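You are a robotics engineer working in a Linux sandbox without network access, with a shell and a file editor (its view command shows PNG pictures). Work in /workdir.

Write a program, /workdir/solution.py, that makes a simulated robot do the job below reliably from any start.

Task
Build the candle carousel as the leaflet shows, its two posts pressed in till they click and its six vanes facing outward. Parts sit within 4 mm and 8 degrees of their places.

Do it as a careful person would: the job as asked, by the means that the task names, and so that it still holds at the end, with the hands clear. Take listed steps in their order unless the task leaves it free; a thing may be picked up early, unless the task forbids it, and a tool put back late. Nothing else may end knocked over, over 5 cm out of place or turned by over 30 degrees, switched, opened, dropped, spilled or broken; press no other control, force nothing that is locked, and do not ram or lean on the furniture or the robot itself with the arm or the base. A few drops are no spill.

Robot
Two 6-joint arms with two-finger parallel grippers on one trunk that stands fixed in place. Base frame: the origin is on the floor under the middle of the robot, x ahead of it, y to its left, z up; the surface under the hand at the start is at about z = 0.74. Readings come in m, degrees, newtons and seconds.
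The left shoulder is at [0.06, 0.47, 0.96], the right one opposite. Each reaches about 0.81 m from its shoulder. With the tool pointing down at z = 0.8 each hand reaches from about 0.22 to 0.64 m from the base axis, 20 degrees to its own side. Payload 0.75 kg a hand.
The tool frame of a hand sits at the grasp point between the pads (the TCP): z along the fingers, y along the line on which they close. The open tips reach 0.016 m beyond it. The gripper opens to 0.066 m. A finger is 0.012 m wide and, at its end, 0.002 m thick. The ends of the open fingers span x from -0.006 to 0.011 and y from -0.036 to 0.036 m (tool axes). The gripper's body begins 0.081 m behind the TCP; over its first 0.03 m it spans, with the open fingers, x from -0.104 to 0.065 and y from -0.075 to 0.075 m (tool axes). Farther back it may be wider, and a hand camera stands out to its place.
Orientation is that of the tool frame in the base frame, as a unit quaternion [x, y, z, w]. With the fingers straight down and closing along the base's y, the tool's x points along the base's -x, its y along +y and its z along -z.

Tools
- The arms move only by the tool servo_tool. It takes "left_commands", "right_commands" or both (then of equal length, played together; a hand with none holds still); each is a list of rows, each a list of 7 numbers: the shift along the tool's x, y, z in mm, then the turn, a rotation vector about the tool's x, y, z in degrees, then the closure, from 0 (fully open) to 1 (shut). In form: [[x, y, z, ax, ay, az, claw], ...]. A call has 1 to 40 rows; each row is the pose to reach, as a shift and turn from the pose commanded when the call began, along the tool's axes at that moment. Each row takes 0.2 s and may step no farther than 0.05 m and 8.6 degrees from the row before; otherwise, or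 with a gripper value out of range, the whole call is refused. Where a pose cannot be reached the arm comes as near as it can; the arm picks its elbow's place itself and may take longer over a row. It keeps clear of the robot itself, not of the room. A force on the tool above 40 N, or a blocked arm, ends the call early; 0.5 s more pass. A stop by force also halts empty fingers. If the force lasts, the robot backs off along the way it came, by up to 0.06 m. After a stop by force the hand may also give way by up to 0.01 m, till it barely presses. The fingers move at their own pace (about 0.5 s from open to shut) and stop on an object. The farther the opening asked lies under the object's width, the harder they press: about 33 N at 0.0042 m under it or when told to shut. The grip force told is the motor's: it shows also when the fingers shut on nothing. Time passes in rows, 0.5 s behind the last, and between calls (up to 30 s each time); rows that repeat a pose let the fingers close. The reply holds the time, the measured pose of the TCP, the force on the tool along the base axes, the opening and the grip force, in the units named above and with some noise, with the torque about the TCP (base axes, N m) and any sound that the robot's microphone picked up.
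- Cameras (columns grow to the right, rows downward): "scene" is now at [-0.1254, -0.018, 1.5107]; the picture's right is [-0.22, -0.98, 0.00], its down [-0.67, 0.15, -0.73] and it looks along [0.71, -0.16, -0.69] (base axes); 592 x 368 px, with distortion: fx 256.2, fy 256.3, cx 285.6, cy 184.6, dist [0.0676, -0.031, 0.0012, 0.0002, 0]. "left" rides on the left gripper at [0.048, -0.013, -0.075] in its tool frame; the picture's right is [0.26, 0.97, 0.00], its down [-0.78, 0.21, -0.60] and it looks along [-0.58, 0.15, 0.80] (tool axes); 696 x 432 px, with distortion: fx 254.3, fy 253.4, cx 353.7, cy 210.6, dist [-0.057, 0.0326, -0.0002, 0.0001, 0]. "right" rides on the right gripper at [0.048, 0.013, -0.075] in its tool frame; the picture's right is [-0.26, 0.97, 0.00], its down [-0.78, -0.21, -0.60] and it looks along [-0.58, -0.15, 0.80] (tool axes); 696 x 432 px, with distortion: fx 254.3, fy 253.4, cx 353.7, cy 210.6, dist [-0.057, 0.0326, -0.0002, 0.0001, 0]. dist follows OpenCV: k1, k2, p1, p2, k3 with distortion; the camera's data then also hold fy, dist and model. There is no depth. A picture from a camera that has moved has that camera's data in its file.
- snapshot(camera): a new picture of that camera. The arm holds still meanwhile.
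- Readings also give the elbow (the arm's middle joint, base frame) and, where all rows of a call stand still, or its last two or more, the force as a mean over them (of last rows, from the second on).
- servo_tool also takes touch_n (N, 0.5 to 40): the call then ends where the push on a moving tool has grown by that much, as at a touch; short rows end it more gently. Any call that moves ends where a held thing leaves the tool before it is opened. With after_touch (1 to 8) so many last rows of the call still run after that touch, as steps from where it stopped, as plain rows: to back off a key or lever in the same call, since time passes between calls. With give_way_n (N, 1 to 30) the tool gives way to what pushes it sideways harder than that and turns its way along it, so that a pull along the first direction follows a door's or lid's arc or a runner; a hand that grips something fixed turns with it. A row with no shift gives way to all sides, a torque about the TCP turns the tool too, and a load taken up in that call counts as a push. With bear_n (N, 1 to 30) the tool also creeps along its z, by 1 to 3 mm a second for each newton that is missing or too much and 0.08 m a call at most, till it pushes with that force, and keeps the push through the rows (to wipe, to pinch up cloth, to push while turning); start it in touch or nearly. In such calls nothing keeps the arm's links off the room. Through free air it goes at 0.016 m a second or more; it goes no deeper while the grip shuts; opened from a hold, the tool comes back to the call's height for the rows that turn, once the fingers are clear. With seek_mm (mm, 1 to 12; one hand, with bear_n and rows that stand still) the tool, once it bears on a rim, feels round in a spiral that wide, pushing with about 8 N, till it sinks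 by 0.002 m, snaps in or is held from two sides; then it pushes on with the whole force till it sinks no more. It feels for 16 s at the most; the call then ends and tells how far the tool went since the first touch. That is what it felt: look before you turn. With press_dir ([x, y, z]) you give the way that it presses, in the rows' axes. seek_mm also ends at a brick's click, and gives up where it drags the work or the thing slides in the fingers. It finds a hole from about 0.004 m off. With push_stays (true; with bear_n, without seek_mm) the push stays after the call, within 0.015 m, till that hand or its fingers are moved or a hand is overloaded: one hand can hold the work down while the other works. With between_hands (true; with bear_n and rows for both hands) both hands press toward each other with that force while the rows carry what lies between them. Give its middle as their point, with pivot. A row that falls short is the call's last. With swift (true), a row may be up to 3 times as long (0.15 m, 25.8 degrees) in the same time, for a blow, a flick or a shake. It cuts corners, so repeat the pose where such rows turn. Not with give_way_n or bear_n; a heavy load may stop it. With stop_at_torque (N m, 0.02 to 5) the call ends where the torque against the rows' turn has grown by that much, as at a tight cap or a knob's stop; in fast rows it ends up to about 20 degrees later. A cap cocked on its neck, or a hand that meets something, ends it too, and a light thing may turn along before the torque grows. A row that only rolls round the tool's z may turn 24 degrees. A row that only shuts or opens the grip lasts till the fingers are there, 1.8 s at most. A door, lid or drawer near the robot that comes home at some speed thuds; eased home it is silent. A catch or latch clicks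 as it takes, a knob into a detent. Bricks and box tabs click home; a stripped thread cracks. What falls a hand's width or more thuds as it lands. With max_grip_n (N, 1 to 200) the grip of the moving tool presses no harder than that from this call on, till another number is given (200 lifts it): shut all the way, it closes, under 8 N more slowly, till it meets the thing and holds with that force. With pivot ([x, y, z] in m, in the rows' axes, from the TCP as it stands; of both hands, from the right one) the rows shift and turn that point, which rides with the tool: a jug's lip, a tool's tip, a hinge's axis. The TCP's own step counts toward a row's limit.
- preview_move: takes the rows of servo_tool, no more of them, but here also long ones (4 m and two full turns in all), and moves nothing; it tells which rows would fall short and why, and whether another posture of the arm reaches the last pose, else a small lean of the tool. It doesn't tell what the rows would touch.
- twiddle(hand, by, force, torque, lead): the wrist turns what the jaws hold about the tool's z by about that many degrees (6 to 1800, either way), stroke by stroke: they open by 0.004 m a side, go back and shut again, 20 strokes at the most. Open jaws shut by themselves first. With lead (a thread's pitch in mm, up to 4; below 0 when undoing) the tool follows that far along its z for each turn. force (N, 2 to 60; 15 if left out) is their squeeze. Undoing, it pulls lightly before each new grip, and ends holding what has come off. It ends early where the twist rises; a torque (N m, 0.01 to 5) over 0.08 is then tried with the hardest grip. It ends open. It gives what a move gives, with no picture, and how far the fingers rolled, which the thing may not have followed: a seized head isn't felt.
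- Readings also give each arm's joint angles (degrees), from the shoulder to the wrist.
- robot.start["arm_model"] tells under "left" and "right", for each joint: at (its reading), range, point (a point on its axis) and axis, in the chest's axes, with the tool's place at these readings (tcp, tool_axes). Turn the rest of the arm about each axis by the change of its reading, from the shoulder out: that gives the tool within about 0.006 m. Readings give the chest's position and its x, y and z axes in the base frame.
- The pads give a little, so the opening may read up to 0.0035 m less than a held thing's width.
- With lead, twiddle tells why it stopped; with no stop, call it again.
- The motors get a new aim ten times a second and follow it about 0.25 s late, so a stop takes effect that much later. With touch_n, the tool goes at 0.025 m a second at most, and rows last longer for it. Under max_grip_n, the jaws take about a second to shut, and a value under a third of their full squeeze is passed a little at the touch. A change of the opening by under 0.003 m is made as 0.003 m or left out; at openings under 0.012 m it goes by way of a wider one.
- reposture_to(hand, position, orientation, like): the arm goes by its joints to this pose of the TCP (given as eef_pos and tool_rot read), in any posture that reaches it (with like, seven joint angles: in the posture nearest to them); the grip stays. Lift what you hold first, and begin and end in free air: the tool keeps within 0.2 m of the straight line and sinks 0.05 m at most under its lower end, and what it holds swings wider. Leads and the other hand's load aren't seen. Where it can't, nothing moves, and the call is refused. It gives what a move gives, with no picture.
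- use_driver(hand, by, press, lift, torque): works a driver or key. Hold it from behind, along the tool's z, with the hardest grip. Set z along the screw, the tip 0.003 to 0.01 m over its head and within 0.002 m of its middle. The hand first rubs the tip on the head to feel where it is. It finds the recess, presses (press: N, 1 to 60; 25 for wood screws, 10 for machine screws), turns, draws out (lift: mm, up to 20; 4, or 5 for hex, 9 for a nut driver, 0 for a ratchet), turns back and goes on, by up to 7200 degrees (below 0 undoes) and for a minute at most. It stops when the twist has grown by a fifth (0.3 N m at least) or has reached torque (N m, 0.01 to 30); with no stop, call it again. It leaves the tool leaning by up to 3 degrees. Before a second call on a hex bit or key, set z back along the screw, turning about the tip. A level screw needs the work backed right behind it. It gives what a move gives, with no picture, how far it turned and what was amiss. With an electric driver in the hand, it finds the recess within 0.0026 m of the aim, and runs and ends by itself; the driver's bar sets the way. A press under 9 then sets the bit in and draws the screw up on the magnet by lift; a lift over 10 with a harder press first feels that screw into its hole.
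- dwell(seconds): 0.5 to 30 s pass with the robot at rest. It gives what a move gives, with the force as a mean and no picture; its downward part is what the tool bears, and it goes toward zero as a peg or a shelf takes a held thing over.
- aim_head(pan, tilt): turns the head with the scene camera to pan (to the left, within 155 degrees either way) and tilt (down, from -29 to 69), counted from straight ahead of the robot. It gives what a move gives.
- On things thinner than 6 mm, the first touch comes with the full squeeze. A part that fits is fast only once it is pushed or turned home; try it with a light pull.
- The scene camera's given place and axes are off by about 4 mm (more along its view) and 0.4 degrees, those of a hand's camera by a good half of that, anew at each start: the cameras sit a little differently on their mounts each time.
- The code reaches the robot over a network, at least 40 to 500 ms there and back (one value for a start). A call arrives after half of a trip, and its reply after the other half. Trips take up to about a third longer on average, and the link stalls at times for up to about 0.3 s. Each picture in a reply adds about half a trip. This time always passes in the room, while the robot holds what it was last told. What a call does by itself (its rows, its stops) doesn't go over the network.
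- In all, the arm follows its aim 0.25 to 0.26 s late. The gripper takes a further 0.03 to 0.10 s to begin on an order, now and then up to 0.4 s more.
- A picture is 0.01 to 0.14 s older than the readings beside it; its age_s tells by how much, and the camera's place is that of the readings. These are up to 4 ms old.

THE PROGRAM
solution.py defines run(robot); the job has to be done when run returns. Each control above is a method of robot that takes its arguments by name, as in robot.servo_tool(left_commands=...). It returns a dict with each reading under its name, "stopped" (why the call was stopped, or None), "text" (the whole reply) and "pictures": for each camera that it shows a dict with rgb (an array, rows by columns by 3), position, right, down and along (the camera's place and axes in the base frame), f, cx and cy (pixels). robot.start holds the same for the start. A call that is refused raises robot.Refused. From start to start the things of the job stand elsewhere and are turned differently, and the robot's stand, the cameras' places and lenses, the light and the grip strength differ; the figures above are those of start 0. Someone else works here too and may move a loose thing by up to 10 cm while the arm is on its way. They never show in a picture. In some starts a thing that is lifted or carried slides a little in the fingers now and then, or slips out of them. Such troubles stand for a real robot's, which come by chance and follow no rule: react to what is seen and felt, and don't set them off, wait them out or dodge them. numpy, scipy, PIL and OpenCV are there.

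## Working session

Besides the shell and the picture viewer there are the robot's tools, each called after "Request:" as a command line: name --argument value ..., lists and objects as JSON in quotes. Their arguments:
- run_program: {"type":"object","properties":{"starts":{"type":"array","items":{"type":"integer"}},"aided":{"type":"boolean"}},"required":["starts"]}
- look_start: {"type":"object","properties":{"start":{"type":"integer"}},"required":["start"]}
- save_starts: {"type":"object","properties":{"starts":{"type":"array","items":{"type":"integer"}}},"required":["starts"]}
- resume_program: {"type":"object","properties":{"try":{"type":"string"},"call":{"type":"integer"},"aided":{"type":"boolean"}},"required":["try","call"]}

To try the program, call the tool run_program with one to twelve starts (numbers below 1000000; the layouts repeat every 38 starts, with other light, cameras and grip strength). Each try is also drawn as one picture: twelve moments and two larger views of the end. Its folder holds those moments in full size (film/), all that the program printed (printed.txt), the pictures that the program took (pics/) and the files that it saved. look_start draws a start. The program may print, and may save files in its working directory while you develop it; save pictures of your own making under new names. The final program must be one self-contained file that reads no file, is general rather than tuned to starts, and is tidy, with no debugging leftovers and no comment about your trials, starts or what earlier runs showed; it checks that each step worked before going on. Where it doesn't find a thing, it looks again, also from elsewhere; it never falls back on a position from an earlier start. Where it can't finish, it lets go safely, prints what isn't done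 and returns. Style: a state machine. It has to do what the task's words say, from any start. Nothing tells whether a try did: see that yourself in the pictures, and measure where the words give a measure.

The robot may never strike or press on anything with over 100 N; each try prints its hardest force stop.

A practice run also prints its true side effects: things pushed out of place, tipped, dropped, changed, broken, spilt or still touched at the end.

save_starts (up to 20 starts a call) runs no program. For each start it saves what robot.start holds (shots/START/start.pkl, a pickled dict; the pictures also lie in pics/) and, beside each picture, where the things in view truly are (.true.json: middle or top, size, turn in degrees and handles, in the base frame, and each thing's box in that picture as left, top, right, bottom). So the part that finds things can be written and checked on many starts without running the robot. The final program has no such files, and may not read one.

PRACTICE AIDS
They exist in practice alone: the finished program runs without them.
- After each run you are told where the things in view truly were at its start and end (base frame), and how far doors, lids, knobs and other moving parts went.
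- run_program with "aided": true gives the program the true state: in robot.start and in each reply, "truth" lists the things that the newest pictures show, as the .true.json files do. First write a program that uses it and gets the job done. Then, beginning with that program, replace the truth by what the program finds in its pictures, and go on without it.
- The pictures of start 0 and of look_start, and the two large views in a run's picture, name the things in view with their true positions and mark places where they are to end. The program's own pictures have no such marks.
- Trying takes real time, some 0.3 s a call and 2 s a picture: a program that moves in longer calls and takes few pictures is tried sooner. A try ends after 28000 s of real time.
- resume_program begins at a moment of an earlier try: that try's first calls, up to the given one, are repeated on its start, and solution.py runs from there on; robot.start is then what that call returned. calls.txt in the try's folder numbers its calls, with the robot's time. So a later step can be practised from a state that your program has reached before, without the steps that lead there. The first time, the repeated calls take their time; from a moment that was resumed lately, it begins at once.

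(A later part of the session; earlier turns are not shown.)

```bash
cd /workdir; cat src/e_arm.py src/f_plan.py
```

```text
# ----------------------------------------------------------------------------- arms

SHOULDERS = {"left": np.array([0.06, 0.47, 0.96]), "right": np.array([0.06, -0.47, 0.96])}
UPPER, BEND, FORE, HAND = np.hypot(0.3, 0.05955), np.arctan2(0.05955, 0.3), 0.3, 0.1997
LIMITS = np.array([[-120, -95, 20, -160, 10, -168], [120, 66, 160, 160, 120, 168]]) * DEG
FULL_OPENING = 0.066
TIP = np.array([2.0, 0, 16]) * MM                               # the middle of the fingertips in the tool frame
STIFFNESS = np.array([140, 280, 400, 85, 130, 85])              # N m a radian
MASSES = (0.8, (0, 0, 0.18)), (0.75, (0, 0, 0.15)), (0.85, (-0.008, 0, -0.115))
SAG = np.array([0, 0.17, 0.1, 0.6, 0.45, 0.6]) * DEG            # for each N m of weight
FRICTION = np.array([0.13, 0.55, 0.38, 0.18, 0.22, 0.18]) * DEG
LOADED_FRICTION = np.array([0, 0.075, 0, 0, 0, 0]) * DEG
CALIBRATION = np.array([7 * MM] * 3 + [0.6 * DEG] * 3 + [3 * DEG] * 6 + [2 * MM] * 3 + [0.25 * DEG] * 3)
STEADINESS = np.diag([0.3 * MM] * 3 + [0.06 * DEG] * 3) ** 2


def links(q):
    """The poses of upper arm, forearm and tool, seen from the shoulder."""
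    q = np.moveaxis(q, -1, 0)
    upper, fore = euler("ZY", q[0], q[1] + BEND), euler("ZY", q[0], q[1] + q[2])
    hand = fore @ euler("ZYZ", *q[3:])
    elbow = upper[..., 2] * UPPER
    return pose(upper), pose(fore, elbow), pose(hand, elbow + fore[..., 2] * FORE + hand[..., 2] * HAND)


def joints_for(T):
    """The joint angles that give a tool pose seen from the shoulder; NaN where it is out of reach."""
    x, y, z = np.moveaxis(T[..., :3, 3] - T[..., :3, 2] * HAND, -1, 0)
    cos = (x * x + y * y + z * z - UPPER ** 2 - FORE ** 2) / (2 * UPPER * FORE)
    bend, swing = np.arccos(np.clip(cos, -1, 1)), np.arctan2(y, x)
    lean = np.arctan2(np.hypot(x, y), z) - np.arctan2(FORE * np.sin(bend), UPPER + FORE * np.cos(bend))
    M = np.swapaxes(euler("ZY", swing, lean + bend), -1, -2) @ T[..., :3, :3]
    q = np.stack([swing, lean - BEND, bend + BEND, np.arctan2(M[..., 1, 2], M[..., 0, 2]),
                  np.arccos(np.clip(M[..., 2, 2], -1, 1)), np.arctan2(M[..., 2, 1], -M[..., 2, 0])], -1)
    return np.where((cos > 1)[..., None], np.nan, q)


def jacobian(q):
    return gap(links(q + 1e-6 * np.eye(6))[2], links(q)[2]).T / 1e-6


def lead(q, slack):
    """How far the joints' aims lie beyond their angles, against the arm's weight and their friction."""
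    probes = np.asarray(q)[..., None, :] + np.vstack([np.zeros(6), 1e-6 * np.eye(6)])
    energy = 9.81 * sum(mass * apply(T, middle)[..., 2] for T, (mass, middle) in zip(links(probes), MASSES))
    burden = (energy[..., 1:] - energy[..., :1]) / 1e-6
    return SAG * burden + slack * (FRICTION + LOADED_FRICTION * np.abs(burden))


def hand_bodies(T, opening):
    fingers = [Body(shape, T @ pose(p=Y * side * opening / 2), halo=1 * MM) for shape, side in zip(FINGERS, (1, -1))]
    return fingers + [Body(PALM, T, halo=3 * MM)]


class Trouble(Exception):
    """A step went wrong in a way that a fresh look may mend."""


class Arm:
    """One arm: where it truly is, as its camera has taught, and how to move it against its friction."""

    def __init__(self, robot, side):
        self.robot, self.side = robot, side
        self.shoulder = pose(p=SHOULDERS[side])
        self.stand = self.shoulder.copy()
        self.errors = np.zeros(18)  # of the stand, the joints' zeros and the camera's mount
        self.doubt = np.diag(CALIBRATION ** 2)
        self.sightings = []
        self.slack = np.zeros(6)    # from -1 to 1: which way each joint's friction is taken up
        self.rest = np.array([-15 * np.sign(SHOULDERS[side][1]), -25, 100, 0, 85, 0]) * DEG
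        self.claw = 0.0
        self.clicks = 0
        self.held = None
        self.other = None
        self.read(robot.start)
        self.aim = self.q + lead(self.q, 0)
        self.mount = inv(self.reading) @ camera_pose(robot.start["pictures"][side])

    def read(self, reply):
        self.reply = reply
        self.reading = pose(Rotation.from_quat(reply[self.side + "_tool_rot"]).as_matrix(), reply[self.side + "_eef_pos"])
        self.q = joints_for(inv(self.shoulder) @ self.reading)
        self.opening = reply[self.side + "_grip_width"]

    def servo(self, rows, **options):
        reply = self.robot.servo_tool(**{self.side + "_commands": rows}, **options)
        self.read(reply)
        self.other.read(reply)
        self.clicks += "snap" in reply["text"]
        if reply["stopped"]:
            self.slack, self.aim = np.zeros(6), self.q
        return not reply["stopped"]

    def links(self, q=None, errors=None):
        errors = self.errors if errors is None else errors
        stand = nudged(self.stand, errors[..., :6])
        return [stand @ T for T in links((self.q if q is None else q) + errors[..., 6:12])]

    def tool(self, q=None):
        return self.links(q)[2]

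    def lens(self, errors=None):
        """The camera's pose in the tool frame."""
        return nudged(self.mount, (self.errors if errors is None else errors)[..., 12:])

    def solve(self, T):
        """Joint readings for tool poses in the world; NaN where the joints' ranges forbid them."""
        q = joints_for(inv(nudged(self.stand, self.errors[:6])) @ T) - self.errors[6:12]
        return np.where(np.all((q > LIMITS[0]) & (q < LIMITS[1]), -1, keepdims=True), q, np.nan)

    def bodies(self):
        upper, fore, tool = self.links()
        return hand_bodies(tool, self.opening) + [Body(UPPER_ARM, upper, halo=5 * MM), Body(FOREARM, fore, halo=5 * MM)]

    def camera(self, q):
        """The camera's pose at joint readings q, and how it changes with each of the errors."""
        errors = self.errors + np.vstack([np.zeros(18), 1e-6 * np.eye(18)])
        T = self.links(np.asarray(q)[..., None, :], errors)[2] @ self.lens(errors)
        return T[..., 0, :, :], np.swapaxes(gap(T[..., 1:, :, :], T[..., :1, :, :]), -1, -2) / 1e-6

    def vagueness(self):
        """How far the tool may lie from where it is thought to be."""
        J = self.camera(self.q)[1][:3]
        return np.sqrt(np.linalg.eigvalsh(J @ self.doubt @ J.T)[-1])

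    def learn(self, q, T, spread):
        """Fits the errors anew, with one more sighting of the camera's true pose."""
        self.sightings.append((q, T, np.linalg.inv(spread + STEADINESS)))
        q, T, weight = map(np.array, zip(*self.sightings))
        for _ in range(3):
            expected, J = self.camera(q)
            miss = gap(T, expected)
            trust = 1 / (1 + np.einsum("ni,nij,nj->n", miss, weight, miss) / 30 * (len(q) > 5))
            JW = np.swapaxes(J, 1, 2) @ weight * trust[:, None, None]
            self.doubt = np.linalg.inv((JW @ J).sum(0) + np.diag(CALIBRATION ** -2))
            self.errors = self.errors + self.doubt @ (np.einsum("nij,nj->i", JW, miss) - self.errors / CALIBRATION ** 2)

    def send(self, goals):
        """Moves the joints' aims through the given ones, a row each where the rows' limits allow."""
        aims = [self.aim]
        for goal in goals:
            for n in itertools.count(1):
                steps = np.linspace(aims[-1], goal, n + 1)
                T = links(steps)[2]
                step = gap(T[1:], T[:-1])
                if norm(step[:, :3]).max() < 0.049 and norm(step[:, 3:]).max() < 8.4 * DEG:
                    break
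            aims += list(steps[1:])
        T = links(np.array(aims))[2]
        for first in range(0, len(T) - 1, 40):
            rows = inv(T[first]) @ T[first + 1:first + 41]
            rows = np.c_[rows[:, :3, 3] / MM, turn_of(rows[:, :3, :3]) / DEG, np.full(len(rows), self.claw)]
            self.aim = aims[first + len(rows)]
            if not self.servo(rows.tolist()):
                raise Trouble(f"the {self.side} arm was stopped: {self.reply['stopped']}")

    def follow(self, path, speed=1.0):
        """Moves through joint readings, taking up each joint's friction the way it is to go."""
        path = np.vstack([self.q, path])
        fine = np.vstack([np.linspace(a, b, 8, endpoint=False) for a, b in zip(path, path[1:])] + [path[-1]])
        T = links(fine)[2]
        step = gap(T[1:], T[:-1])
        length = np.r_[0, np.cumsum(np.maximum(norm(step[:, :3]) / 0.044, norm(step[:, 3:]) / (7.6 * DEG)) + 1e-9)]
        pace = np.ones(int(np.ceil(length[-1] / speed)))
        pace = np.r_[0.5, pace, 0.5, 0.2] if len(pace) > 1 and speed > 0.2 else pace
        marks = np.r_[0, np.cumsum(pace)] / pace.sum() * length[-1]
        rows = np.stack([np.interp(marks, length, column) for column in fine.T], 1)
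        slack = [self.slack]
        for change in np.diff(rows, axis=0):
            slack.append(slack[-1] + np.clip(np.abs(change) / (0.06 * DEG), 0, 1) * (np.sign(change) - slack[-1]))
        self.slack = slack[-1]
        self.send(rows + lead(rows, np.array([slack[1]] + slack[1:])))
        idle = lead(self.q, 0)
        moved = ((self.q - path[0]) * self.slack > 0.2 * DEG) & (np.abs(self.slack) > 0.7)
        felt = np.clip((self.aim - self.q - idle) / (lead(self.q, 1) - idle), -1, 1)
        self.slack = np.where(moved, np.sign(self.slack), felt)
        self.aim = self.q + lead(self.q, self.slack)

    def postures(self, *poses):
        """The joint readings along straight lines through tool poses."""
        way, poses = [], (self.tool(), *poses)
        for start, end in zip(poses, poses[1:]):
            step = gap(end, start)
            n = 1 + int(max(norm(step[:3]) / 0.012, norm(step[3:]) / (3 * DEG)))
            way += list(nudged(start, np.outer(np.arange(1, n + 1) / n, step)))
        path = self.solve(np.array(way))
        if not np.abs(np.diff(np.vstack([self.q, path]), axis=0)).max() < 60 * DEG:
            raise Trouble(f"the {self.side} arm is at the end of its reach")
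        return path

    def line(self, *poses, speed=0.25):
        self.follow(self.postures(*poses), speed)

    def peck(self, T, lift, touching):
        """Rises above a tool pose and comes down on it, each time with the joints' friction set alike.

        Where it ends beside its way, or short of it without `touching`, the aims are taken to be off by that.
        """
        top, bottom = self.postures(shifted(T, lift))[-1], self.postures(T)[-1]
        slack = np.where(bottom > top, 1, -1)
        run_up = top - slack * np.maximum(0.2 * DEG - np.abs(bottom - top) / 2, 0)
        way = np.linspace(top, bottom, 5)[[0, 0, 1, 2, 3, 4]]
        self.send([run_up + lead(top, -slack)] * 2 + list(way + lead(way, slack)))
        short = (self.tool() - T)[:3, 3] @ lift / (lift @ lift)
        if touching:
            self.aim = self.aim + 0.4 * (self.q - bottom - min(short, 0.5) * (short > 0) * (top - bottom))
        else:
            self.aim = self.aim + 0.65 * (self.q - bottom)
        self.relax()

    def sink(self, shift, force=np.zeros(3)):
        """Moves on slowly from where the tool is, with a push behind it."""
        start, end = self.q, self.postures(shifted(self.tool(), shift))[-1]
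        slack = np.clip((end - start) / (0.02 * DEG * norm(shift) / MM), -1, 1)
        way = np.linspace(start, end, 2 + int(norm(shift) / (2.5 * MM)))
        self.send(way + lead(way, slack) + self.torques(force) / STIFFNESS)
        self.relax()

    def torques(self, force):
        """What the joints have to give for the fingertips to push with a force in the world."""
        force, q = self.stand[:3, :3].T @ force, self.q + self.errors[6:12]
        return jacobian(q).T @ np.r_[force, np.cross(links(q)[2][:3, :3] @ TIP, force)]

    def bear(self, force):
        """Changes the aims, by what the motors tell of their effort, so that they push with a force."""
        felt = self.reply.get(self.side + "_mean force", self.reply[self.side + "_contact_force"])
        given = -jacobian(self.q).T @ np.r_[felt, self.reply[self.side + "_wrist_torque"]]
        aim = self.aim + 0.8 * (self.torques(force) - given) / STIFFNESS
        self.slack = np.zeros(6)
        self.send([(self.aim + aim) / 2] + [aim] * 4)

    def relax(self):
        """Gives up any push, so that the arm neither creeps nor springs; a joint that moves tells of a wrong aim."""
        self.slack = np.zeros(6)
        for _ in range(2):
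            before, idle = self.q, self.q + lead(self.q, 0)
            if np.abs(idle - self.aim).max() > 0.12 * DEG:
                self.send(np.linspace(self.aim, idle, 3)[1:])
            moved = np.abs(self.q - before) > 0.35 * DEG
            self.aim = np.where(moved, self.q + lead(self.q, 0.7 * np.sign(self.q - before)), self.aim)
            if not moved.any():
                break

    def grip(self, opening, force=200):
        self.claw = float(np.clip(1 - opening / FULL_OPENING, 0, 1))
        self.servo([[0.0] * 6 + [self.claw]] * 2, max_grip_n=force)
# ----------------------------------------------------------------------------- grasps and room to move

BACK_OFF = 0.04
PLAY = 0.011  # how much wider than a thing the fingers open
TURNS = pose(turn(Z, np.arange(24) * 15 * DEG))
SYMMETRY = dict(tealight=TURNS, post=TURNS, rotor=TURNS, tree=TURNS, hub=TURNS, bridge=TURNS[::12], vane=TURNS[:1])
Grasp = collections.namedtuple("Grasp", "T width cost firm")


def pinches(point, width, tilts, depths, R=np.eye(3), cost=0.0, firm=True, sides=(0,)):
    """Tool poses that close along R's y on a point, leaning from R's -z, with the tips `depths` mm past it."""
    for tilt, depth, side in itertools.product(tilts, depths, sides):
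        axes = R @ turn(Y, tilt * DEG) @ turn(Z, side * DEG) @ DOWN
        T = pose(axes, np.array(point) * MM - axes @ (TIP - Z * depth * MM))
        yield Grasp(T, width * MM, cost + 0.15 * (max(depths) - depth) + 0.3 * abs(tilt) / 90, firm)


def grasps_of(kind):
    slight, steep, any_way = np.arange(-50, 51, 10), np.arange(-60, 61, 15), np.arange(-180, 180, 20)
    across, both = turn(Z, 90 * DEG), (0, 180)
    if kind == "tealight":
        found = [*pinches((0, 0, 10), 38, slight, (1, 3)),
                 *pinches((0, 0, 6), 38, 180 + slight, (2,), firm=False)]
    elif kind == "post":
        found = [g for z in (35, 60, 85, 105) for g in pinches((0, 0, z), 16, any_way, (6,))]
    elif kind == "rotor":
        found = [g for z in (50, 85) for g in pinches((0, 0, z), 14, any_way, (6,))]
    elif kind == "tree":
        found = [g for z, width, cost in ((13, 22.5, 0.2), (25, 18, 0), (37, 13, 0.2))
                 for g in pinches((0, 0, z), width, np.arange(-170, 180, 10), (5,), cost=cost)]
    elif kind == "bridge":
        found = [g for y in (-50, -25, 0, 25, 50)
                 for g in pinches((0, y, 4.4), 24, steep, (2,), across, abs(y) / 50, sides=both)]
    elif kind == "hub":
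        found = [*pinches((0, 0, 24), 19.2, np.arange(-70, 71, 10), (5,)),
                 *pinches((34, 0, 7.6), 15.2, (60, 90, 120), (4,), turn(X, 90 * DEG), 1.0, False, both)]
    else:
        found = [*pinches((0, 0, 28), 11.7, slight, (5,), sides=both),
                 *pinches((0, 0, 24), 11.7, any_way[np.abs(any_way) > 50], (4,), cost=0.5, firm=False, sides=both)]
        for x in (32, 50):
            found += pinches((x, 0, BLADE_HEIGHT), 2, any_way, (3,), BLADE @ turn(X, 90 * DEG), 0.5, False, both)
    found = Grasp(*map(np.array, zip(*found)))
    fits = hand_room(found.T, found.width + PLAY, [Body(SHAPES[kind], np.eye(4))], 2 * MM) > 0.5 * MM
    return Grasp(*(values[fits] for values in found))


def clearance(shape, T, obstacles, far):
    """For each pose of a shape, how far it stays from the obstacles, up to `far`."""
    least = np.full(len(T), far)
    for body in obstacles:
        local = inv(body.T) @ T
        near = np.flatnonzero(body.shape.distance(apply(local, shape.middle), shape.radius + far) < shape.radius + far)
        for some in np.array_split(near, 1 + len(near) // 100) if len(near) else ():
            distance = body.shape.distance(apply(local[some], shape.skin).reshape(-1, 3), far)
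            least[some] = np.minimum(least[some], distance.reshape(len(some), -1).min(1))
    return least


def hand_room(T, opening, obstacles, far):
    apart = np.multiply.outer(opening * np.ones(len(T)) / 2, Y)
    room = clearance(PALM, T, obstacles, far + 5 * MM) - 5 * MM
    for shape, side in zip(FINGERS, (1, -1)):
        on = room > 0
        room[on] = np.minimum(room[on], clearance(shape, T[on] @ pose(p=side * apart[on]), obstacles, far))
    return room


GRASPS = {kind: grasps_of(kind) for kind in COUNTS}


def arm_room(arm, q, opening, obstacles, far, load=None):
    """How far the arm, and a part that it holds, stay from the obstacles at each posture."""
    upper, fore, tool = arm.links(q)
    room = hand_room(tool, opening, obstacles, far)
    for shape, T in [(FOREARM, fore), (UPPER_ARM, upper)] + ([(load.shape, tool @ load.grasp)] if load else []):
        on = room > 0
        room[on] = np.minimum(room[on], clearance(shape, T[on], obstacles, far))
    return room


def strain(q):
    """How awkward postures are: stretched, with the wrist straight or twisted, or near a joint's end."""
    q = q / DEG
    cost = (np.maximum(56 - q[..., 2], 0) / 11) ** 2 + (np.maximum(32 - q[..., 4], 0) / 12) ** 2
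    cost += (q[..., 3] / 90) ** 2 + (q[..., 5] / 200) ** 2 + (np.maximum(np.abs(q[..., 5]) - 145, 0) / 15) ** 2
    return np.nan_to_num(cost + (np.maximum(q[..., 4] - 105, 0) / 10) ** 2, nan=np.inf)


def backed(T, by=BACK_OFF):
    return T @ pose(p=-Z * by)


def reaching(arm, places, grasps, rise, obstacles):
    """The cost of each grasp (rows) on a part at each place (columns).

    The hand has to get there open, straight along its fingers, and to move the part by `rise`.
    """
    T = places[None] @ grasps.T[:, None]
    q = arm.solve(np.stack([T, backed(T, BACK_OFF / 2), backed(T), shifted(T, rise)], 2))
    cost = strain(q).max(2) + 0.5 * strain(q[:, :, 0])
    cost[~(np.abs(q - q[:, :, :1]).max((2, 3)) < 50 * DEG)] = np.inf
    opening = np.broadcast_to(grasps.width[:, None] + PLAY, cost.shape)
    for stage, least in enumerate((0.6 * MM, 2 * MM, 5 * MM, 2 * MM)):
        on = np.isfinite(cost)
        room = arm_room(arm, q[:, :, stage][on], opening[on], obstacles, least + 4 * MM)
        cost[on] += np.where(room > least, ((least + 4 * MM - room) / (4 * MM)) ** 2, np.inf)
    return cost


@functools.cache
def pairings(kind):
    """The cost of one hand with each grasp meeting the other with each grasp, at each of the part's like turns."""
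    grasps, spins = GRASPS[kind], SYMMETRY[kind][::3] if len(SYMMETRY[kind]) > 2 else SYMMETRY[kind]
    cost = np.full((len(grasps.T), len(grasps.T), len(spins)), np.inf)
    if kind != "tealight":
        for i, (T, width) in enumerate(zip(grasps.T, grasps.width)):
            cost[i] = meeting(T, width, spins[None] @ grasps.T[:, None], grasps.width[:, None])
    return cost, spins


def meeting(T, width, others, widths):
    """The cost of a hand at T meeting a second one at each of the other poses, on the same part."""
    apart = angle(others[..., :3, 2], T[:3, 2]) / DEG
    cost = np.where(apart > 65, (np.maximum(110 - apart, 0) / 45) ** 2, np.inf)
    openings = np.broadcast_to(widths + PLAY, cost.shape)
    for first, second in ((T, others), (T, backed(others, 0.02)), (backed(T, 0.02), others)):
        on = np.isfinite(cost)
        room = hand_room(second[on], openings[on], hand_bodies(first, width + PLAY), 12 * MM)
        cost[on] += np.where(room > 4 * MM, ((12 * MM - room) / (8 * MM)) ** 2, np.inf)
    return cost


def route(arm, goal, obstacles, margin=0.015):
    """Joint postures that lead the arm clear of the obstacles to a goal, or None."""
    chance = np.random.default_rng(0)
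    levers = np.array([0.6, 0.6, 0.45, 0.2, 0.2, 0.12])
    ends = np.array([arm.q, goal])
    at_ends, places = arm_room(arm, ends, arm.opening, obstacles, margin, arm.held), arm.tool(ends)[:, :3, 3]

    def clear(a, b):
        q = np.linspace(a, b, 2 + int(np.abs(b - a) @ levers / 0.014))[1:]
        from_ends = norm(arm.tool(q)[:, None, :3, 3] - places)
        needed = np.minimum((0.8 * at_ends - 1 * MM + 0.1 * from_ends).min(1), 0.9 * margin)
        return all(np.all(arm_room(arm, q[k::4], arm.opening, obstacles, margin, arm.held) > needed[k::4])
                   for k in range(min(4, len(q))))

    def shortened(path):
        if len(path) < 3:
            return path[1:]
        k = next(k for k in range(len(path) - 1, 0, -1) if k == 1 or clear(path[0], path[k]))
        return [path[k]] + shortened(path[k:])

    if clear(*ends):
        return [goal]
    trees = [[[q]] for q in ends]  # the ways that lead out from either end
    for attempt in range(400):
        own, other = trees[attempt % 2], trees[1 - attempt % 2]
        way = own[chance.integers(len(own))]
        if chance.random() < 0.5:
            T = backed(arm.tool(way[-1]), chance.uniform(0, 0.06))
            q = arm.solve(shifted(T, chance.normal(size=3) * 0.015 + Z * chance.uniform(0, 0.08)))
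        else:
            lift = chance.uniform(0, 30) * np.array([0, -1, 0.4, 0, 0.3, 0])
            q = np.clip(way[-1] + (lift + chance.normal(size=6) * min(attempt / 4, 15)) * DEG, *LIMITS)
        if np.isfinite(q).all() and clear(way[-1], q):
            own.append(way + [q])
            for meet in (other[0], other[-1], max(other, key=lambda way: arm.tool(way[-1])[2, 3]))[:len(other)]:
                if clear(q, meet[-1]):
                    path = own[-1] + meet[::-1]
                    return shortened(path[::-1] if attempt % 2 else path)
    return None


def facing(point, distances, elevations, rolls=(0, 45, -45, 90, -90, 180)):
    """Tool poses from which the hand's camera sees a point beyond the fingertips."""
    ways = itertools.product(np.arange(0, 360, 20), elevations, rolls, distances)
    azimuth, elevation, roll, distance = np.array(list(ways), float).T
    R = euler("ZYZ", azimuth * DEG, (elevation - 90) * DEG, roll * DEG) @ DOWN
    return pose(R, point - (R @ np.c_[0.02 + 0 * distance, 0 * distance, distance][..., None])[..., 0])
```

```bash
cd /workdir; cat src/g_shop.py
```

```text
# ----------------------------------------------------------------------------- the workshop

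class Part(Body):
    def __init__(self, kind, T):
        super().__init__(SHAPES[kind], T)
        self.kind = kind
        self.grasp = None   # its pose in the frame of the tool that holds it
        self.width = None   # where it is held
        self.seat = None    # where it has been built in
        self.parent = None  # the part that it rides on, at the pose `local`
        self.local = None
        self.clicked = False


class Workshop:
    """The robot and what it knows of the bench."""

    def __init__(self, robot):
        self.robot = robot
        self.arms = [Arm(robot, side) for side in SHOULDERS]
        self.arms[0].other, self.arms[1].other = self.arms[::-1]
        self.kit, self.room = Body(KIT, np.eye(4)), Body(ROOM, np.eye(4))  # the kit holds the base till that may shift
        self.deck, self.base = Body(DECK, np.eye(4)), Part("base", np.eye(4))
        self.parts = []
        self.chance = np.random.default_rng(0)
        self.setbacks = 0  # in the step at hand; they make the choices vary
        self.unknown = [Body(HAZE, np.eye(4))]

    def carry(self):
        for arm in self.arms:
            if arm.held:
                arm.held.T = arm.tool() @ arm.held.grasp
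        for part in sorted((part for part in self.parts if part.parent), key=lambda part: part.seat.number):
            part.T = part.parent.T @ part.local

    def things(self, *without):
        self.carry()
        return [self.kit, self.room, self.deck] + [part for part in (self.base, *self.parts) if part not in without]

    def obstacles(self, arm, *without):
        return self.things(arm.held, *without) + self.unknown + arm.other.bodies()

    def screen(self, view, doubt=0.0):
        """Tells a view where the robot stands in it; `doubt` widens the other arm's share."""
        for arm in self.arms:
            for body in arm.bodies():
                own = view.arm is arm
                if not own or body.shape in FINGERS:
                    body.halo += 0 if own else doubt
                    view.screens.append(body)
        view.screens.append(self.deck)

    def find_kit(self):
        """Finds the mat with the base in the head's picture and makes that the world frame."""
        view = View(self.robot.snapshot(camera="scene")["pictures"]["scene"], hold=holding(4, 0.4))
        eye, start = view.T, pose(p=(0.48, 0, MAT_HEIGHT))
        kit = Body(KIT, start)
        view.free &= ~view.covered([body for arm in self.arms for body in arm.bodies()], 6)
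        x, y, spin = grid((0.15, 0.01), (0.3, 0.01), (18 * DEG, 3 * DEG)).T
        cameras = start @ inv(pose(turn(Z, spin), start[:3, 3] + np.c_[x, y, 0 * x])) @ eye
        found = eye @ inv(view.best_camera(kit, cameras, 3)) @ start
        kit = Body(KIT, found, holding((20, 20, 2), (0.1, 0.1, 5)))
        fit([view], [kit], reaches=(6, 4, 3, 2, 2, 2))
        if agreement([view], kit)[0] < 0.45:
            return False
        self.deck.T = inv(kit.T)
        for arm in self.arms:
            arm.stand = self.deck.T @ arm.shoulder
        return True

    def shoot(self, arm):
        """A picture of a hand's camera, placed by the kit in it, which also teaches the arm its errors."""
        picture = self.robot.snapshot(camera=arm.side)["pictures"][arm.side]
        arm.q = joints_for(inv(arm.shoulder) @ camera_pose(picture) @ inv(arm.mount))
        expected, J = arm.camera(arm.q)
        spread = np.sqrt(np.diag(J @ arm.doubt @ J.T))
        lost = spread[3:].max() > 0.4 * DEG
        view = View(picture, expected, holding(3 + 2 * spread[:3] / MM, 0.6 + 2 * spread[3:] / DEG), arm)
        self.screen(view, 4 * arm.other.vagueness())
        if lost:
            fingers, view.screens = view.screens, []
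            view.free &= ~view.covered(fingers, 10)
            for slack, span, step in ((4, min(3 * spread[3:].max() / DEG, 9), 1), (2, 1, 0.5)):
                swing = turn(grid((span, step), (span, step), (span, 2 * step)) * DEG)
                view.T = view.best_camera(self.kit, view.T @ pose(swing), slack)
        known = [part for part in self.things() if isinstance(part, Part)]
        fit([view], [self.kit], known, (12, 10, 8, 6, 4, 3, 2, 2) if lost else (4, 3, 2, 2))
        share, count = agreement([view], self.kit, known)
        view.hold = None
        if share > 0.6 and count > 100:
            arm.learn(arm.q, view.T, view.spread)
            expected = arm.camera(arm.q)[0]
            view.T = nudged(expected, STEADINESS @ np.linalg.solve(STEADINESS + view.spread, gap(view.T, expected)))
        else:
            view.T = expected
        view.screens = []
        self.screen(view, 4 * arm.other.vagueness())
        return view

    def travel(self, arm, q, *without):
        path = route(arm, q, self.obstacles(arm, *without)) if np.isfinite(q).all() else None
        if path is None:
            raise Trouble(f"the {arm.side} arm finds no way")
        arm.follow(path, 0.7 if arm.held else 1.0)
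        if norm(arm.tool()[:3, 3] - arm.tool(q)[:3, 3]) > 0.025:
            raise Trouble(f"the {arm.side} arm fell short")

    def park(self, arm):
        if np.abs(arm.q - arm.rest).max() > 10 * DEG:
            self.travel(arm, arm.rest)

    def whim(self, cost):
        return cost + 0.4 * min(self.setbacks, 4) * self.chance.random(np.shape(cost))

    def vantage(self, arm, marks, unlike, more=()):
        """The posture from which the arm's camera sees some points well and crosswise to another, or None."""
        point = marks.mean(0)
        T = facing(point, (0.05, 0.08, 0.12, 0.18, 0.25), (5, 20, 35, 50))
        q = arm.solve(T)
        eye = apply(T, arm.lens()[:3, 3])
        cost = 0.4 * strain(q) + 8 * norm(eye - point) + 0.1 * norm(q - arm.q)
        cost = self.whim(cost + 2 * (unit(eye - point) @ unit(unlike - point)) ** 2)
        few = np.argsort(np.nan_to_num(cost, nan=np.inf))[:min(np.isfinite(cost).sum(), 1000)]
        obstacles = self.obstacles(arm) + list(more)
        few = few[arm_room(arm, q[few], arm.opening, obstacles, 0.03, arm.held) > 0.025]
        best, least = None, np.inf
        for i in few[:150]:
            if cost[i] < least:
                hidden = np.zeros(len(marks), bool)
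                for body in obstacles:
                    hidden |= body.shape.hides(apply(inv(body.T), marks), apply(inv(body.T), eye[i]), body.halo)
                if cost[i] + 6 * hidden.mean() < least:
                    best, least = q[i], cost[i] + 6 * hidden.mean()
        return best

    def tour(self, arm, spots, distances, count, views):
        """Adds up to `count` pictures that show the spots best from where the views so far do not."""
        points = spots[np.random.default_rng(len(views)).permutation(len(spots))[:30]]
        T = np.vstack([facing(point, distances, (50, 70, 85))[k % 3::3] for k, point in enumerate(points)])
        q = arm.solve(T)
        q = q[strain(q) < 1.5]
        q = q[::1 + len(q) // 1200]
        margin = 0.025 + min(2 * arm.vagueness(), 0.035)
        q = q[arm_room(arm, q, arm.opening, self.obstacles(arm), margin + 0.01, arm.held) > margin]
        cameras = arm.tool(q) @ arm.lens()
        blank = View(self.robot.start["pictures"][arm.side], arm.lens())
        blank.free &= ~blank.covered(hand_bodies(np.eye(4), arm.opening)[:2], 15)
        uv, depth = blank.project(spots, cameras)
        rays = cameras[:, None, :3, 3] - spots
        gain = blank.at(blank.free, uv, False) * (depth > 0.05) / (1 + (norm(rays) / 0.4) ** 4)
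        counted = 0
        for _ in range(count if len(q) else 0):
            for view in views[counted:]:
                ray = view.T[:3, 3] - spots
                shown = view.at(view.free, view.project(spots)[0], False) & view.shows(spots, self.parts)
                alike = np.maximum(np.sum(unit(rays) * unit(ray), -1), 0) ** 6
                gain = gain * (1 - shown / (1 + (norm(ray) / 0.5) ** 4) * (0.5 + 0.45 * alike))
            counted = len(views)
            worth = gain.sum(1) / (1 + 0.3 * strain(q) + 0.1 * norm(q - arm.q))
            self.travel(arm, q[np.argmax(worth)])
            views.append(self.shoot(arm))
            gain[np.argmax(worth)] = 0

    def judge(self, kind, T, views, reaches=(5, 4, 3, 2, 2)):
        """Fits a guessed part to the pictures; gives it with its merit."""
        part, bodies = Part(kind, T), [body for body in self.things() if body is not self.room]
        seeing = [views[i] for i in witnesses(views, apply(T, part.shape.middle + Z * 0.012), self.parts, 6)]
        if not seeing or clearance(part.shape, T[None], self.parts, 1 * MM)[0] < -5 * MM:
            return 0, part
        part.hold = holding(4, 8, lever=T[:3, :3] @ part.shape.middle)
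        fit(seeing, [part], bodies, reaches)
        part.hold = None
        merit, count = verdict(part, seeing, bodies)
        support = clearance(part.shape, part.T[None], self.things(), 0.02)[0]
        return merit * count / (count + 6) - 0.03 * max(support / MM - 1.5, 0), part

    def search(self, kind, views, spots, wanted):
        """Finds up to so many more parts of a kind, in the racks or near some spots."""
        racked = [pose(turn(Z, spin * DEG), np.array(at) * MM) for *at, spin in RACKED.get(kind, ())]
        found = []
        for loose in (False, True):
            if len(found) < wanted:
                poses = distinct(kind, guesses(kind, views, spots, [self.kit, self.base, *self.parts]), 8 + 6 * wanted) if loose else racked
                judged = sorted((self.judge(kind, T, views) for T in poses), key=lambda pair: -pair[0])
                for merit, part in judged:
                    if merit > 0.5 and len(found) < wanted and clearance(part.shape, part.T[None], self.parts, MM) > -2.5 * MM:
                        found.append(part)
                        self.parts.append(part)
        return found

    def refit(self, parts, views, holds, reaches=(6, 4, 3, 2, 2)):
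        """Fits known parts to new pictures, and gives the merit of each."""
        bodies = [self.kit, self.deck, self.base, *self.parts]
        for part, hold in zip(parts, holds):
            part.prior, part.hold = part.T.copy(), hold
        fit(views, parts, bodies, reaches, [rider for part in parts for rider in self.riders(part) if rider.kind not in PERIODS])
        for part in parts:
            part.hold = None
            if part.parent:
                part.local = inv(part.parent.T) @ part.T
            for arm in self.arms:
                if arm.held is part:
                    part.grasp = inv(arm.tool()) @ part.T
        self.carry()
        return [verdict(part, views, bodies) for part in parts]

    def riders(self, parent):
        return [part for part in self.parts if part.parent is parent]

    def survey(self, views, watched=()):
        """Follows the base, which may have slid, and some built parts, which may have leaned or spun."""
        self.base.T = pose(turn(Z, yaw_of(self.base.T)), self.base.T[:3, 3] * [1, 1, 0])
        self.refit([self.base], views, [holding((1.5, 1.5, 0.3), (0.1, 0.1, 1.2))], (8, 6, 4, 3, 2, 2))
        for part in watched:
            shift = (1.5, 1.5, 1) if part.kind == "hub" else (0.5, 0.5, 1)
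            if part.kind in PERIODS:
                self.find_spin(part, views)
            spin = 4 if part.kind in PERIODS else 0.01
            self.refit([part], views, [holding(shift, (2.5, 2.5, spin), part.T[:3, :3])], (8, 6, 4, 3, 2, 2))

    def find_spin(self, parent, views):
        """Sees how the rotor or the hub is turned, by its holes and by what rides on it."""
        spins = np.arange(-28, 29, 2)
        score = -0.002 * np.abs(spins)
        T = parent.T @ pose(turn(Z, spins * DEG))
        riders = self.riders(parent)
        for view in views:
            score = score + Evidence(view, parent.kind, (), 2).marks(T) / len(views)
            evidence = Evidence(view, riders[0].kind, (), 3) if riders else None
            for rider in riders:
                score = score + evidence.score(T @ rider.local)[:, 0] / len(views)
        parent.local = parent.local @ pose(turn(Z, spins[np.argmax(score)] * DEG))
        self.carry()

    def feel(self, arm, views):
        """Finds how a held part lies in the fingers, between which it may have slid and swung."""
        self.carry()
        part, tool = arm.held, arm.tool()
        pinch = apply(tool, TIP - Z * 0.004)

        def settled(T):
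            part.grasp = inv(tool) @ T
            hold = holding((1.5, 0.5, 1.5), (1.5, 4, 1.5), tool[:3, :3], pinch - T[:3, 3])
            return self.refit([part], views, [hold], (8, 6, 4, 3, 2, 2))[0][0], part.T

        start = part.T
        merit, T = settled(start)
        if merit < 0.6:
            x, z, swing = grid((0.015, 0.003), (0.015, 0.003), (60 * DEG, 4 * DEG)).T
            tip = pose(p=TIP - Z * 0.004)
            tries = tool @ tip @ pose(turn(Y, swing), np.c_[x, 0 * x, z]) @ inv(tool @ tip) @ start
            score = sum(Evidence(view, part.kind, (), 3).score(tries)[:, 0] for view in views)
            for k in np.argsort(-score)[:24:4]:
                better, there = settled(tries[k])
                if better > merit + 0.08:
                    merit, T = better, there
        part.grasp = inv(tool) @ T
        self.carry()
        return merit
```

```bash
cd /workdir; cat src/h_hands.py
```

```text
# ----------------------------------------------------------------------------- what the hands can do

RISE = 0.03 * Z
HANDOVER = 3.0  # what passing a part to the other hand costs, beside awkward postures and narrow room
SQUEEZE = collections.defaultdict(lambda: 200, tealight=10)
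ANY_WAY = Rotation.from_quat(np.random.default_rng(0).normal(size=(1200, 4))).as_matrix()


def one_grasp(T, width):
    return Grasp(T[None], np.array([width]), np.zeros(1), np.ones(1, bool))


class Hands(Workshop):
    def lose(self, part, why):
        """Forgets where a part is, so that it will be looked for, first where it was last."""
        self.carry()
        self.parts.remove(part)
        self.last_seen[part.kind] = apply(part.T, part.shape.middle)
        for arm in self.arms:
            arm.held = None if arm.held is part else arm.held
        for rider in self.riders(part):
            rider.parent = rider.seat = None
        raise Trouble(f"a {part.kind} {why}")

    def widest(self, T, width, part, more=()):
        """How far the fingers may open round a part."""
        openings = np.minimum(width + np.array([1, 1.5, 2, 2.5]) * PLAY, FULL_OPENING)
        room = hand_room(np.array([T] * 4), openings, self.things(part) + list(more), 6 * MM)
        return openings[max(np.sum(np.cumprod(room > 5 * MM)) - 1, 0)]

    def sight(self, arm, part):
        """Sees where the part that a hand is heading for lies now."""
        view = self.shoot(arm)
        if part.seat:
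            self.survey([view], [part.parent] if part.parent.kind in PERIODS else ())
        self.carry()
        hold = holding(2.5, 4, lever=part.T[:3, :3] @ part.shape.middle)
        merit, count = self.refit([part], [view], [hold], (8, 6, 4, 3, 2, 2))[0]
        note(f"  sees {part.kind}", gap(part.T, part.prior) / U, "%.2f %d" % (merit, count))
        if merit < 0.35 and count > 12 and part is not arm.other.held:
            self.lose(part, "is not where it was")

    def approach(self, arm, part, G, within):
        """Brings the hand to the pose G on a part, steering by its camera."""
        planned = part.T @ G

        def goal():
            kept = shifted(planned, apply(part.T @ G, TIP) - apply(planned, TIP))
            return kept if strain(arm.solve(part.T @ G)) > strain(arm.solve(kept)) + 1 else part.T @ G

        self.travel(arm, arm.solve(backed(planned)))
        self.sight(arm, part)
        for attempt in range(4):
            for _ in range(3):
                arm.line(backed(goal(), 0.012), speed=0.2)
                note("  at 12", gap(inv(goal()) @ arm.tool(), pose(p=-0.012 * Z))[:3] / MM)
                if norm((inv(goal()) @ arm.tool())[:2, 3]) < 3.5 * MM:
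                    break
                arm.line(backed(goal(), 0.028))
            arm.line(goal(), speed=0.2)
            arm.relax()
            self.sight(arm, part)
            off = apply(inv(goal()) @ arm.tool(), TIP) - TIP
            note("  at 0", off / MM)
            if np.all(np.abs(off) < np.array(within) * MM * (1 + attempt / 4)):
                return
            arm.line(backed(goal(), 0.028))
        raise Trouble(f"the {arm.side} hand does not get to a {part.kind}")

    def close_on(self, arm, part, G, width):
        """Takes a part with the grasp G, and gives its pose in the tool frame."""
        arm.grip(self.widest(part.T @ G, width, part, arm.other.bodies()))
        self.approach(arm, part, G, (2.2, 1.6 if part.seat else 2.2, 2.2))
        arm.grip(0, SQUEEZE[part.kind])
        note("  closed", arm.opening, gap(arm.tool(), part.T @ G) / U)
        if not -5.5 * MM < arm.opening - width < 3 * MM:
            self.let_go(arm, width, part)
            raise Trouble(f"the fingers missed a {part.kind}")
        off = gap(inv(part.T @ G) @ arm.tool() @ pose(p=TIP), pose(p=TIP)) * [1, 0, 1, 0, 1, 0]
        return inv(G @ nudged(pose(p=TIP), off) @ pose(p=-TIP))

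    def let_go(self, arm, width, part):
        arm.relax()
        self.carry()
        arm.held, T = None, arm.tool()
        arm.grip(self.widest(T, width, part, arm.other.bodies()))
        arm.line(backed(T, 0.012), backed(T), speed=0.2)

    def retreat(self, arm):
        """Takes the hand a little way off, where it has the most room."""
        T = arm.tool()
        ways = unit(np.array([Z - T[:3, 2], -T[:3, 2], Z, *(0.6 * COMPASS + Z - T[:3, 2])]))
        T = shifted(T, ways[:, None] * np.array([[0.008], [0.018], [0.03]]))
        q = arm.solve(T)
        room = np.full(q.shape[:2], -1.0)
        on = np.abs(q - arm.q).max(2) < 30 * DEG
        room[on] = arm_room(arm, q[on], arm.opening, self.obstacles(arm), 0.015, arm.held)
        best = np.argmax(room.sum(1) - 1e-4 * np.arange(len(ways)))
        if room[best, -1] > 2 * MM:
            arm.line(T[best, -1], speed=0.15)

    def free_spots(self, radius, *without):
        """Places on the mat that have room for something and that both arms can reach, the best first."""
        spots = grid((0.09, 0.015), (0.3, 0.015), (0, 1)) - X * 0.08
        spots = spots[spots[:, 0] > MAT[0] * MM + 0.02 + radius / 2]
        room = np.min([body.shape.distance(apply(inv(body.T), spots + Z * 0.01), 0.1)
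                       for body in (Body(KIT_ITEMS, np.eye(4)), *self.parts) if body not in without], 0)
        far = np.max([norm(spots - arm.stand[:3, 3]) for arm in self.arms], 0)
        return spots[np.argsort(self.whim(10 * far + 80 * np.maximum(radius + 0.02 - room, 0)))[:12]]

    def shed(self, arm):
        """Lets go, just above the mat, of something that hangs in the fingers in an unknown way."""
        R = euler("ZY", *(grid((180, 30), (45, 15)) * DEG).T) @ DOWN
        T = pose(R, self.free_spots(0.05)[:, None] + Z * 0.015 - R @ TIP).reshape(-1, 4, 4)
        cost = reaching(arm, T, one_grasp(np.eye(4), 0.04), 0.09 * Z, self.things())[0] + np.arange(len(T)) / len(T)
        T = T[np.argmin(cost)]
        self.park(arm.other)
        self.travel(arm, arm.solve(shifted(T, 0.09 * Z)))
        arm.line(T, speed=0.15)
        arm.relax()
        arm.grip(0.05)
        self.last_seen = dict.fromkeys(self.last_seen, apply(T, TIP))
        arm.line(shifted(T, 0.06 * Z))

    def check_hold(self, arm, views=()):
        merit = self.feel(arm, [self.shoot(arm), *views])
        note("  holds %.2f" % merit, arm.opening, apply(inv(arm.held.grasp), TIP) / MM, inv(arm.held.grasp)[:3, 2])
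        if merit < 0.35 or arm.opening < arm.held.width - 6 * MM:
            self.lose(arm.held, "slipped from the fingers")

    def pick(self, arm, part, G, width):
        self.park(arm.other)
        part.grasp, part.width = self.close_on(arm, part, G, width), width
        arm.held, part.parent, part.seat = part, None, None
        arm.line(shifted(arm.tool(), RISE), speed=0.15)
        self.check_hold(arm)

    def hand_over(self, giver, G, width):
        """Passes the held part to the other hand, which takes it with the grasp G."""
        part, taker = giver.held, giver.other
        middle = self.deck.T[1, 3]
        places = [(x, middle + y, z) for x in (-0.14, -0.08) for y in (-0.1, 0, 0.1) for z in (0.13, 0.2, 0.27)]
        T = pose(ANY_WAY, np.array(places)[:, None] - ANY_WAY @ part.shape.middle).reshape(-1, 4, 4)
        q = np.array([giver.solve(T @ inv(part.grasp)), giver.solve(backed(T @ inv(part.grasp))),
                      taker.solve(T @ G), taker.solve(backed(T @ G))])
        cost = self.whim(strain(q).sum(0) / 2 + 4 * T[:, 2, 3] + 0.1 * norm(q[0] - giver.q))
        few = np.argsort(np.nan_to_num(cost, nan=np.inf))[:min(np.isfinite(cost).sum(), 400)]
        for arm, postures in zip((giver, giver, taker, taker), q):
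            few = few[arm_room(arm, postures[few], width + PLAY, self.things(part), 0.03, arm.held) > 0.025]
        if not len(few):
            raise Trouble(f"the hands find no place to pass a {part.kind}")
        note("meet", cost[few[0]], T[few[0], :3, 3] / MM, q[0, few[0]] / DEG, q[2, few[0]] / DEG)
        self.park(taker)
        self.travel(giver, q[0, few[0]])
        giver.relax()
        self.check_hold(giver)
        grasp = self.close_on(taker, part, G, width)
        self.let_go(giver, part.width, part)
        taker.held, part.grasp, part.width = part, grasp, width
        self.check_hold(taker, [self.shoot(giver)])
        self.park(giver)

    def lay_down(self, arm):
        """Puts the held part on the mat where it has room and, if that can be, where the other hand can take it."""
        part, grasps = arm.held, GRASPS[arm.held.kind]
        R = attitudes(part.kind)
        height = R[:, 2] @ part.shape.middle - (part.shape.corners @ R[:, 2].T).min(0)
        R = R[height < height.min() + 1.5 * MM] if part.kind != "rotor" else R[R[:, 2, 2] > 0.85]
        R = (R[:, None] @ SYMMETRY[part.kind][::2, :3, :3]).reshape(-1, 3, 3)
        R = R[self.chance.permutation(len(R))[:60]]
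        lying = pose(R, -R @ part.shape.middle * [1, 1, 0] - np.outer((part.shape.corners @ R[:, 2].T).min(0), Z))
        spots = self.free_spots(part.shape.radius, part)
        T = shifted(lying, spots[:, None] + 1 * MM * Z).reshape(-1, 4, 4)
        cost = reaching(arm, T, one_grasp(inv(part.grasp), part.width), RISE, self.things(part))[0]
        cost += np.repeat(np.arange(len(spots)), len(lying)) * 0.1
        cost[clearance(part.shape, shifted(T, 3 * MM * Z), self.things(part), 3 * MM) < 2 * MM] = np.inf
        if not np.isfinite(cost.min()):
            raise Trouble(f"no place is found to put a {part.kind} down")
        goal = T[np.argmin(cost)]
        self.park(arm.other)
        self.travel(arm, arm.solve(shifted(goal, RISE) @ inv(part.grasp)))
        self.check_hold(arm)
        arm.line(shifted(goal, 6 * MM * Z) @ inv(part.grasp), speed=0.15)
        for _ in range(3):
            self.carry()
            if part.T[2, 3] - goal[2, 3] > 0.5 * MM:
                arm.sink(-Z * (part.T[2, 3] - goal[2, 3] + 2.5 * MM))
        self.let_go(arm, part.width, part)
        self.confirm(part, [self.shoot(arm)])

    def confirm(self, part, views, watched=()):
        """Sees where a part has come to rest."""
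        hold = holding(3, 5, lever=part.T[:3, :3] @ part.shape.middle)
        self.survey(views, watched)
        merit, count = self.refit([part], views, [hold], (8, 6, 4, 3, 2, 2))[0]
        note(f"  rests", gap(part.T, part.prior) / U, "%.2f %d" % (merit, count), part.T[:3, 3] / MM, part.T[:3, 2] / DEG, "base", gap(self.base.T, np.eye(4)) / U)
        if merit < 0.35 and count > 12:
            self.lose(part, "did not stay where it was put")

    def watch(self, arm, marks, more=()):
        """Brings the other hand's camera to where it sees some points, and gives the arms that look."""
        q = self.vantage(arm.other, marks, (arm.tool() @ arm.lens())[:3, 3], more)
        if q is None:
            return [arm]
        self.travel(arm.other, q)
        arm.other.relax()
        return [arm, arm.other]

    def measure(self, arm, eyes, watched):
        """Sees how the held part, and what it is to go on, now lie."""
        views = [self.shoot(eye) for eye in eyes[::-1]]
        self.survey(views, watched)
        before = arm.held.grasp
        merit = self.feel(arm, views)
        if merit < 0.35 or arm.opening < arm.held.width - 6 * MM:
            self.lose(arm.held, "slipped from the fingers")
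        self.slid = (gap(arm.held.grasp, before) / U).round(1), round(merit, 2), (gap(self.base.T, np.eye(4)) / U)[[0, 1, 5]].round(1), *(
            np.r_[part.T[:2, 2], yaw_of(part.T)].round(3) / DEG for part in watched)

    def enter(self, arm, eyes, watched, mouth):
        """Pecks till the held part has gone in; `mouth` gives its pose where it just begins to."""
        part, height = arm.held, 3.5 * MM

        def off(look):
            """How far the part is above the mouth, and beside it."""
            if look:
                self.measure(arm, eyes, watched)
            self.carry()
            miss, up = (part.T - mouth())[:3, 3], mouth()[:3, 2]
            return miss @ up, miss - up * (miss @ up)

        for attempt in range(16):
            up = mouth()[:3, 2]
            if norm(off(False)[1]) > 0.02:
                break
            arm.peck(shifted(mouth(), up * height) @ inv(part.grasp), up * (6.5 + 3 * (height < 0)) * MM, height < 0)
            level, aside = off(height < 0 or off(False)[0] < 1.2 * MM)
            note("  peck", attempt, round(height / MM, 1), np.r_[aside[:2], level] / MM, *self.slid)
            for _ in range(2):
                if -2.5 * MM < level < -0.8 * MM:
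                    arm.sink(-4 * MM * up - 0.5 * aside, -1.5 * up)
                    level, aside = off(True)
                    note("    coax", np.r_[aside[:2], level] / MM, *self.slid)
            if level <= -2.5 * MM:
                return
            if attempt > 0 or (norm(aside) < 1 * MM and level > 1.2 * MM):
                height = -3.5 * MM
        raise Trouble(f"a {part.kind} does not find its way in")

    def push_home(self, arm, eyes, watched, home, within):
        """Slides the held part down till it is home or goes no farther."""
        part, last = arm.held, np.inf
        for force in (0, 2, 4, 6):
            self.carry()
            up, miss = home()[:3, 2], (part.T - home())[:3, 3]
            if miss @ up < within or (last - miss @ up < 0.5 * MM and miss @ up < within + 1 * MM):
                break
            last = miss @ up
            arm.sink(-0.5 * miss - up * (0.5 * last + 1.5 * MM), -force * up)
            self.measure(arm, eyes, watched)
            note("  push", (part.T[:3, 3] - home()[:3, 3]) / MM, gap(part.T, home())[3:] / DEG, *self.slid)

    def press(self, post):
        """Presses on the top of a post that stands in its hole, with shut fingers, till it clicks."""
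        tilts = np.arange(-40, 41, 8) * DEG
        axes = turn(Y, tilts) @ DOWN
        touching = TIP + np.outer(np.clip(-tilts / (16 * DEG), -1, 1), X * 4 * MM)  # the tips' lowest part
        hover = pose(axes, Z * (post.shape.high[2] + 4 * MM) - (axes @ touching[..., None])[..., 0])
        ways = Grasp(hover, np.zeros(len(hover)), 2 * tilts ** 2, None)
        costs = self.whim(np.array([reaching(arm, post.T @ TURNS, ways, -0.008 * Z, self.things(post))
                                    + ways.cost[:, None] for arm in self.arms]))
        if not np.isfinite(costs.min()):
            raise Trouble("no hand reaches the top of a post")
        a, i, k = np.unravel_index(np.argmin(costs), costs.shape)
        arm, G = self.arms[a], TURNS[k] @ hover[i]
        note("press", arm.side, costs.min(), G[:3, 2])
        self.park(arm.other)
        arm.grip(0)
        self.approach(arm, post, G, (1.8, 1.4, 2.5))
        before = arm.clicks
        arm.sink(-Z * ((arm.tool() - post.T @ G)[2, 3] + 5 * MM))
        inward = unit((self.base.T - post.T)[:3, 3] * [1, 1, 0])
        for force in (6, 13, 20, 26, 31, 34):
            off = (arm.tool() - post.T @ G)[:3, 3] + 4 * MM * Z
            if arm.clicks == before and norm(off[:2]) < 4 * MM and off[2] > -6 * MM:
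                arm.bear(force * (0.04 * inward - Z))
                note("  bear", force, (arm.tool() - post.T @ G)[:3, 3] / MM + 4 * Z, arm.reply[arm.side + "_mean force"])
        post.clicked = arm.clicks > before
        arm.relax()
        arm.line(shifted(arm.tool(), 0.03 * Z))
        arm.grip(FULL_OPENING)
        self.confirm(post, [self.shoot(arm)])

    def revolve(self, parent, by):
        """Turns the rotor or the hub about its axis, by as much of the angle as a hand can."""
        members = [parent] + self.riders(parent)
        obstacles = self.things(*members)
        for share in (1, 0.5, 0.25):
            arc = about(parent.T[:3, 3], turn(parent.T[:3, 2], np.linspace(0, by * share, 7)))
            options = []
            for arm, member in itertools.product(self.arms, members):
                grasps, spins = GRASPS[member.kind], SYMMETRY[member.kind]
                around = obstacles + [other for other in members if other is not member]
                cost = self.whim(reaching(arm, member.T @ spins, grasps, 0 * Z, around) + grasps.cost[:, None]
                                 + (member is not parent) + 2 * ~grasps.firm[:, None])
                for n in np.argsort(cost, None)[:min(np.isfinite(cost).sum(), 40)]:
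                    i, k = np.unravel_index(n, cost.shape)
                    G = spins[k] @ grasps.T[i]
                    later = reaching(arm, arc[2::2] @ member.T, one_grasp(G, grasps.width[i]), 0 * Z, obstacles).max()
                    if np.abs(np.diff(arm.solve(arc @ member.T @ G), axis=0)).max() < 40 * DEG:
                        options.append((cost[i, k] + later, arm, member, G, grasps.width[i]))
            cost, arm, member, G, width = min(options, key=lambda option: option[0], default=[np.inf] * 5)
            if np.isfinite(cost):
                break
        else:
            raise Trouble(f"no hand can turn the {parent.kind}")
        note("revolve", parent.kind, by / DEG, share, arm.side, member.kind, cost, apply(G, TIP) / MM, (member.T @ G)[:3, 2])
        self.park(arm.other)
        self.close_on(arm, member, G, width)
        start = arm.tool()
        arm.line(*arc[1:] @ start, speed=0.3)
        turned = gap(arm.tool(), start)[3:] @ parent.T[:3, 2]
        parent.local = parent.local @ pose(turn(Z, turned))
        self.let_go(arm, width, member)
        self.survey([self.shoot(arm)], [parent])
        note("  turned", turned / DEG, yaw_of(parent.T) / DEG)
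```

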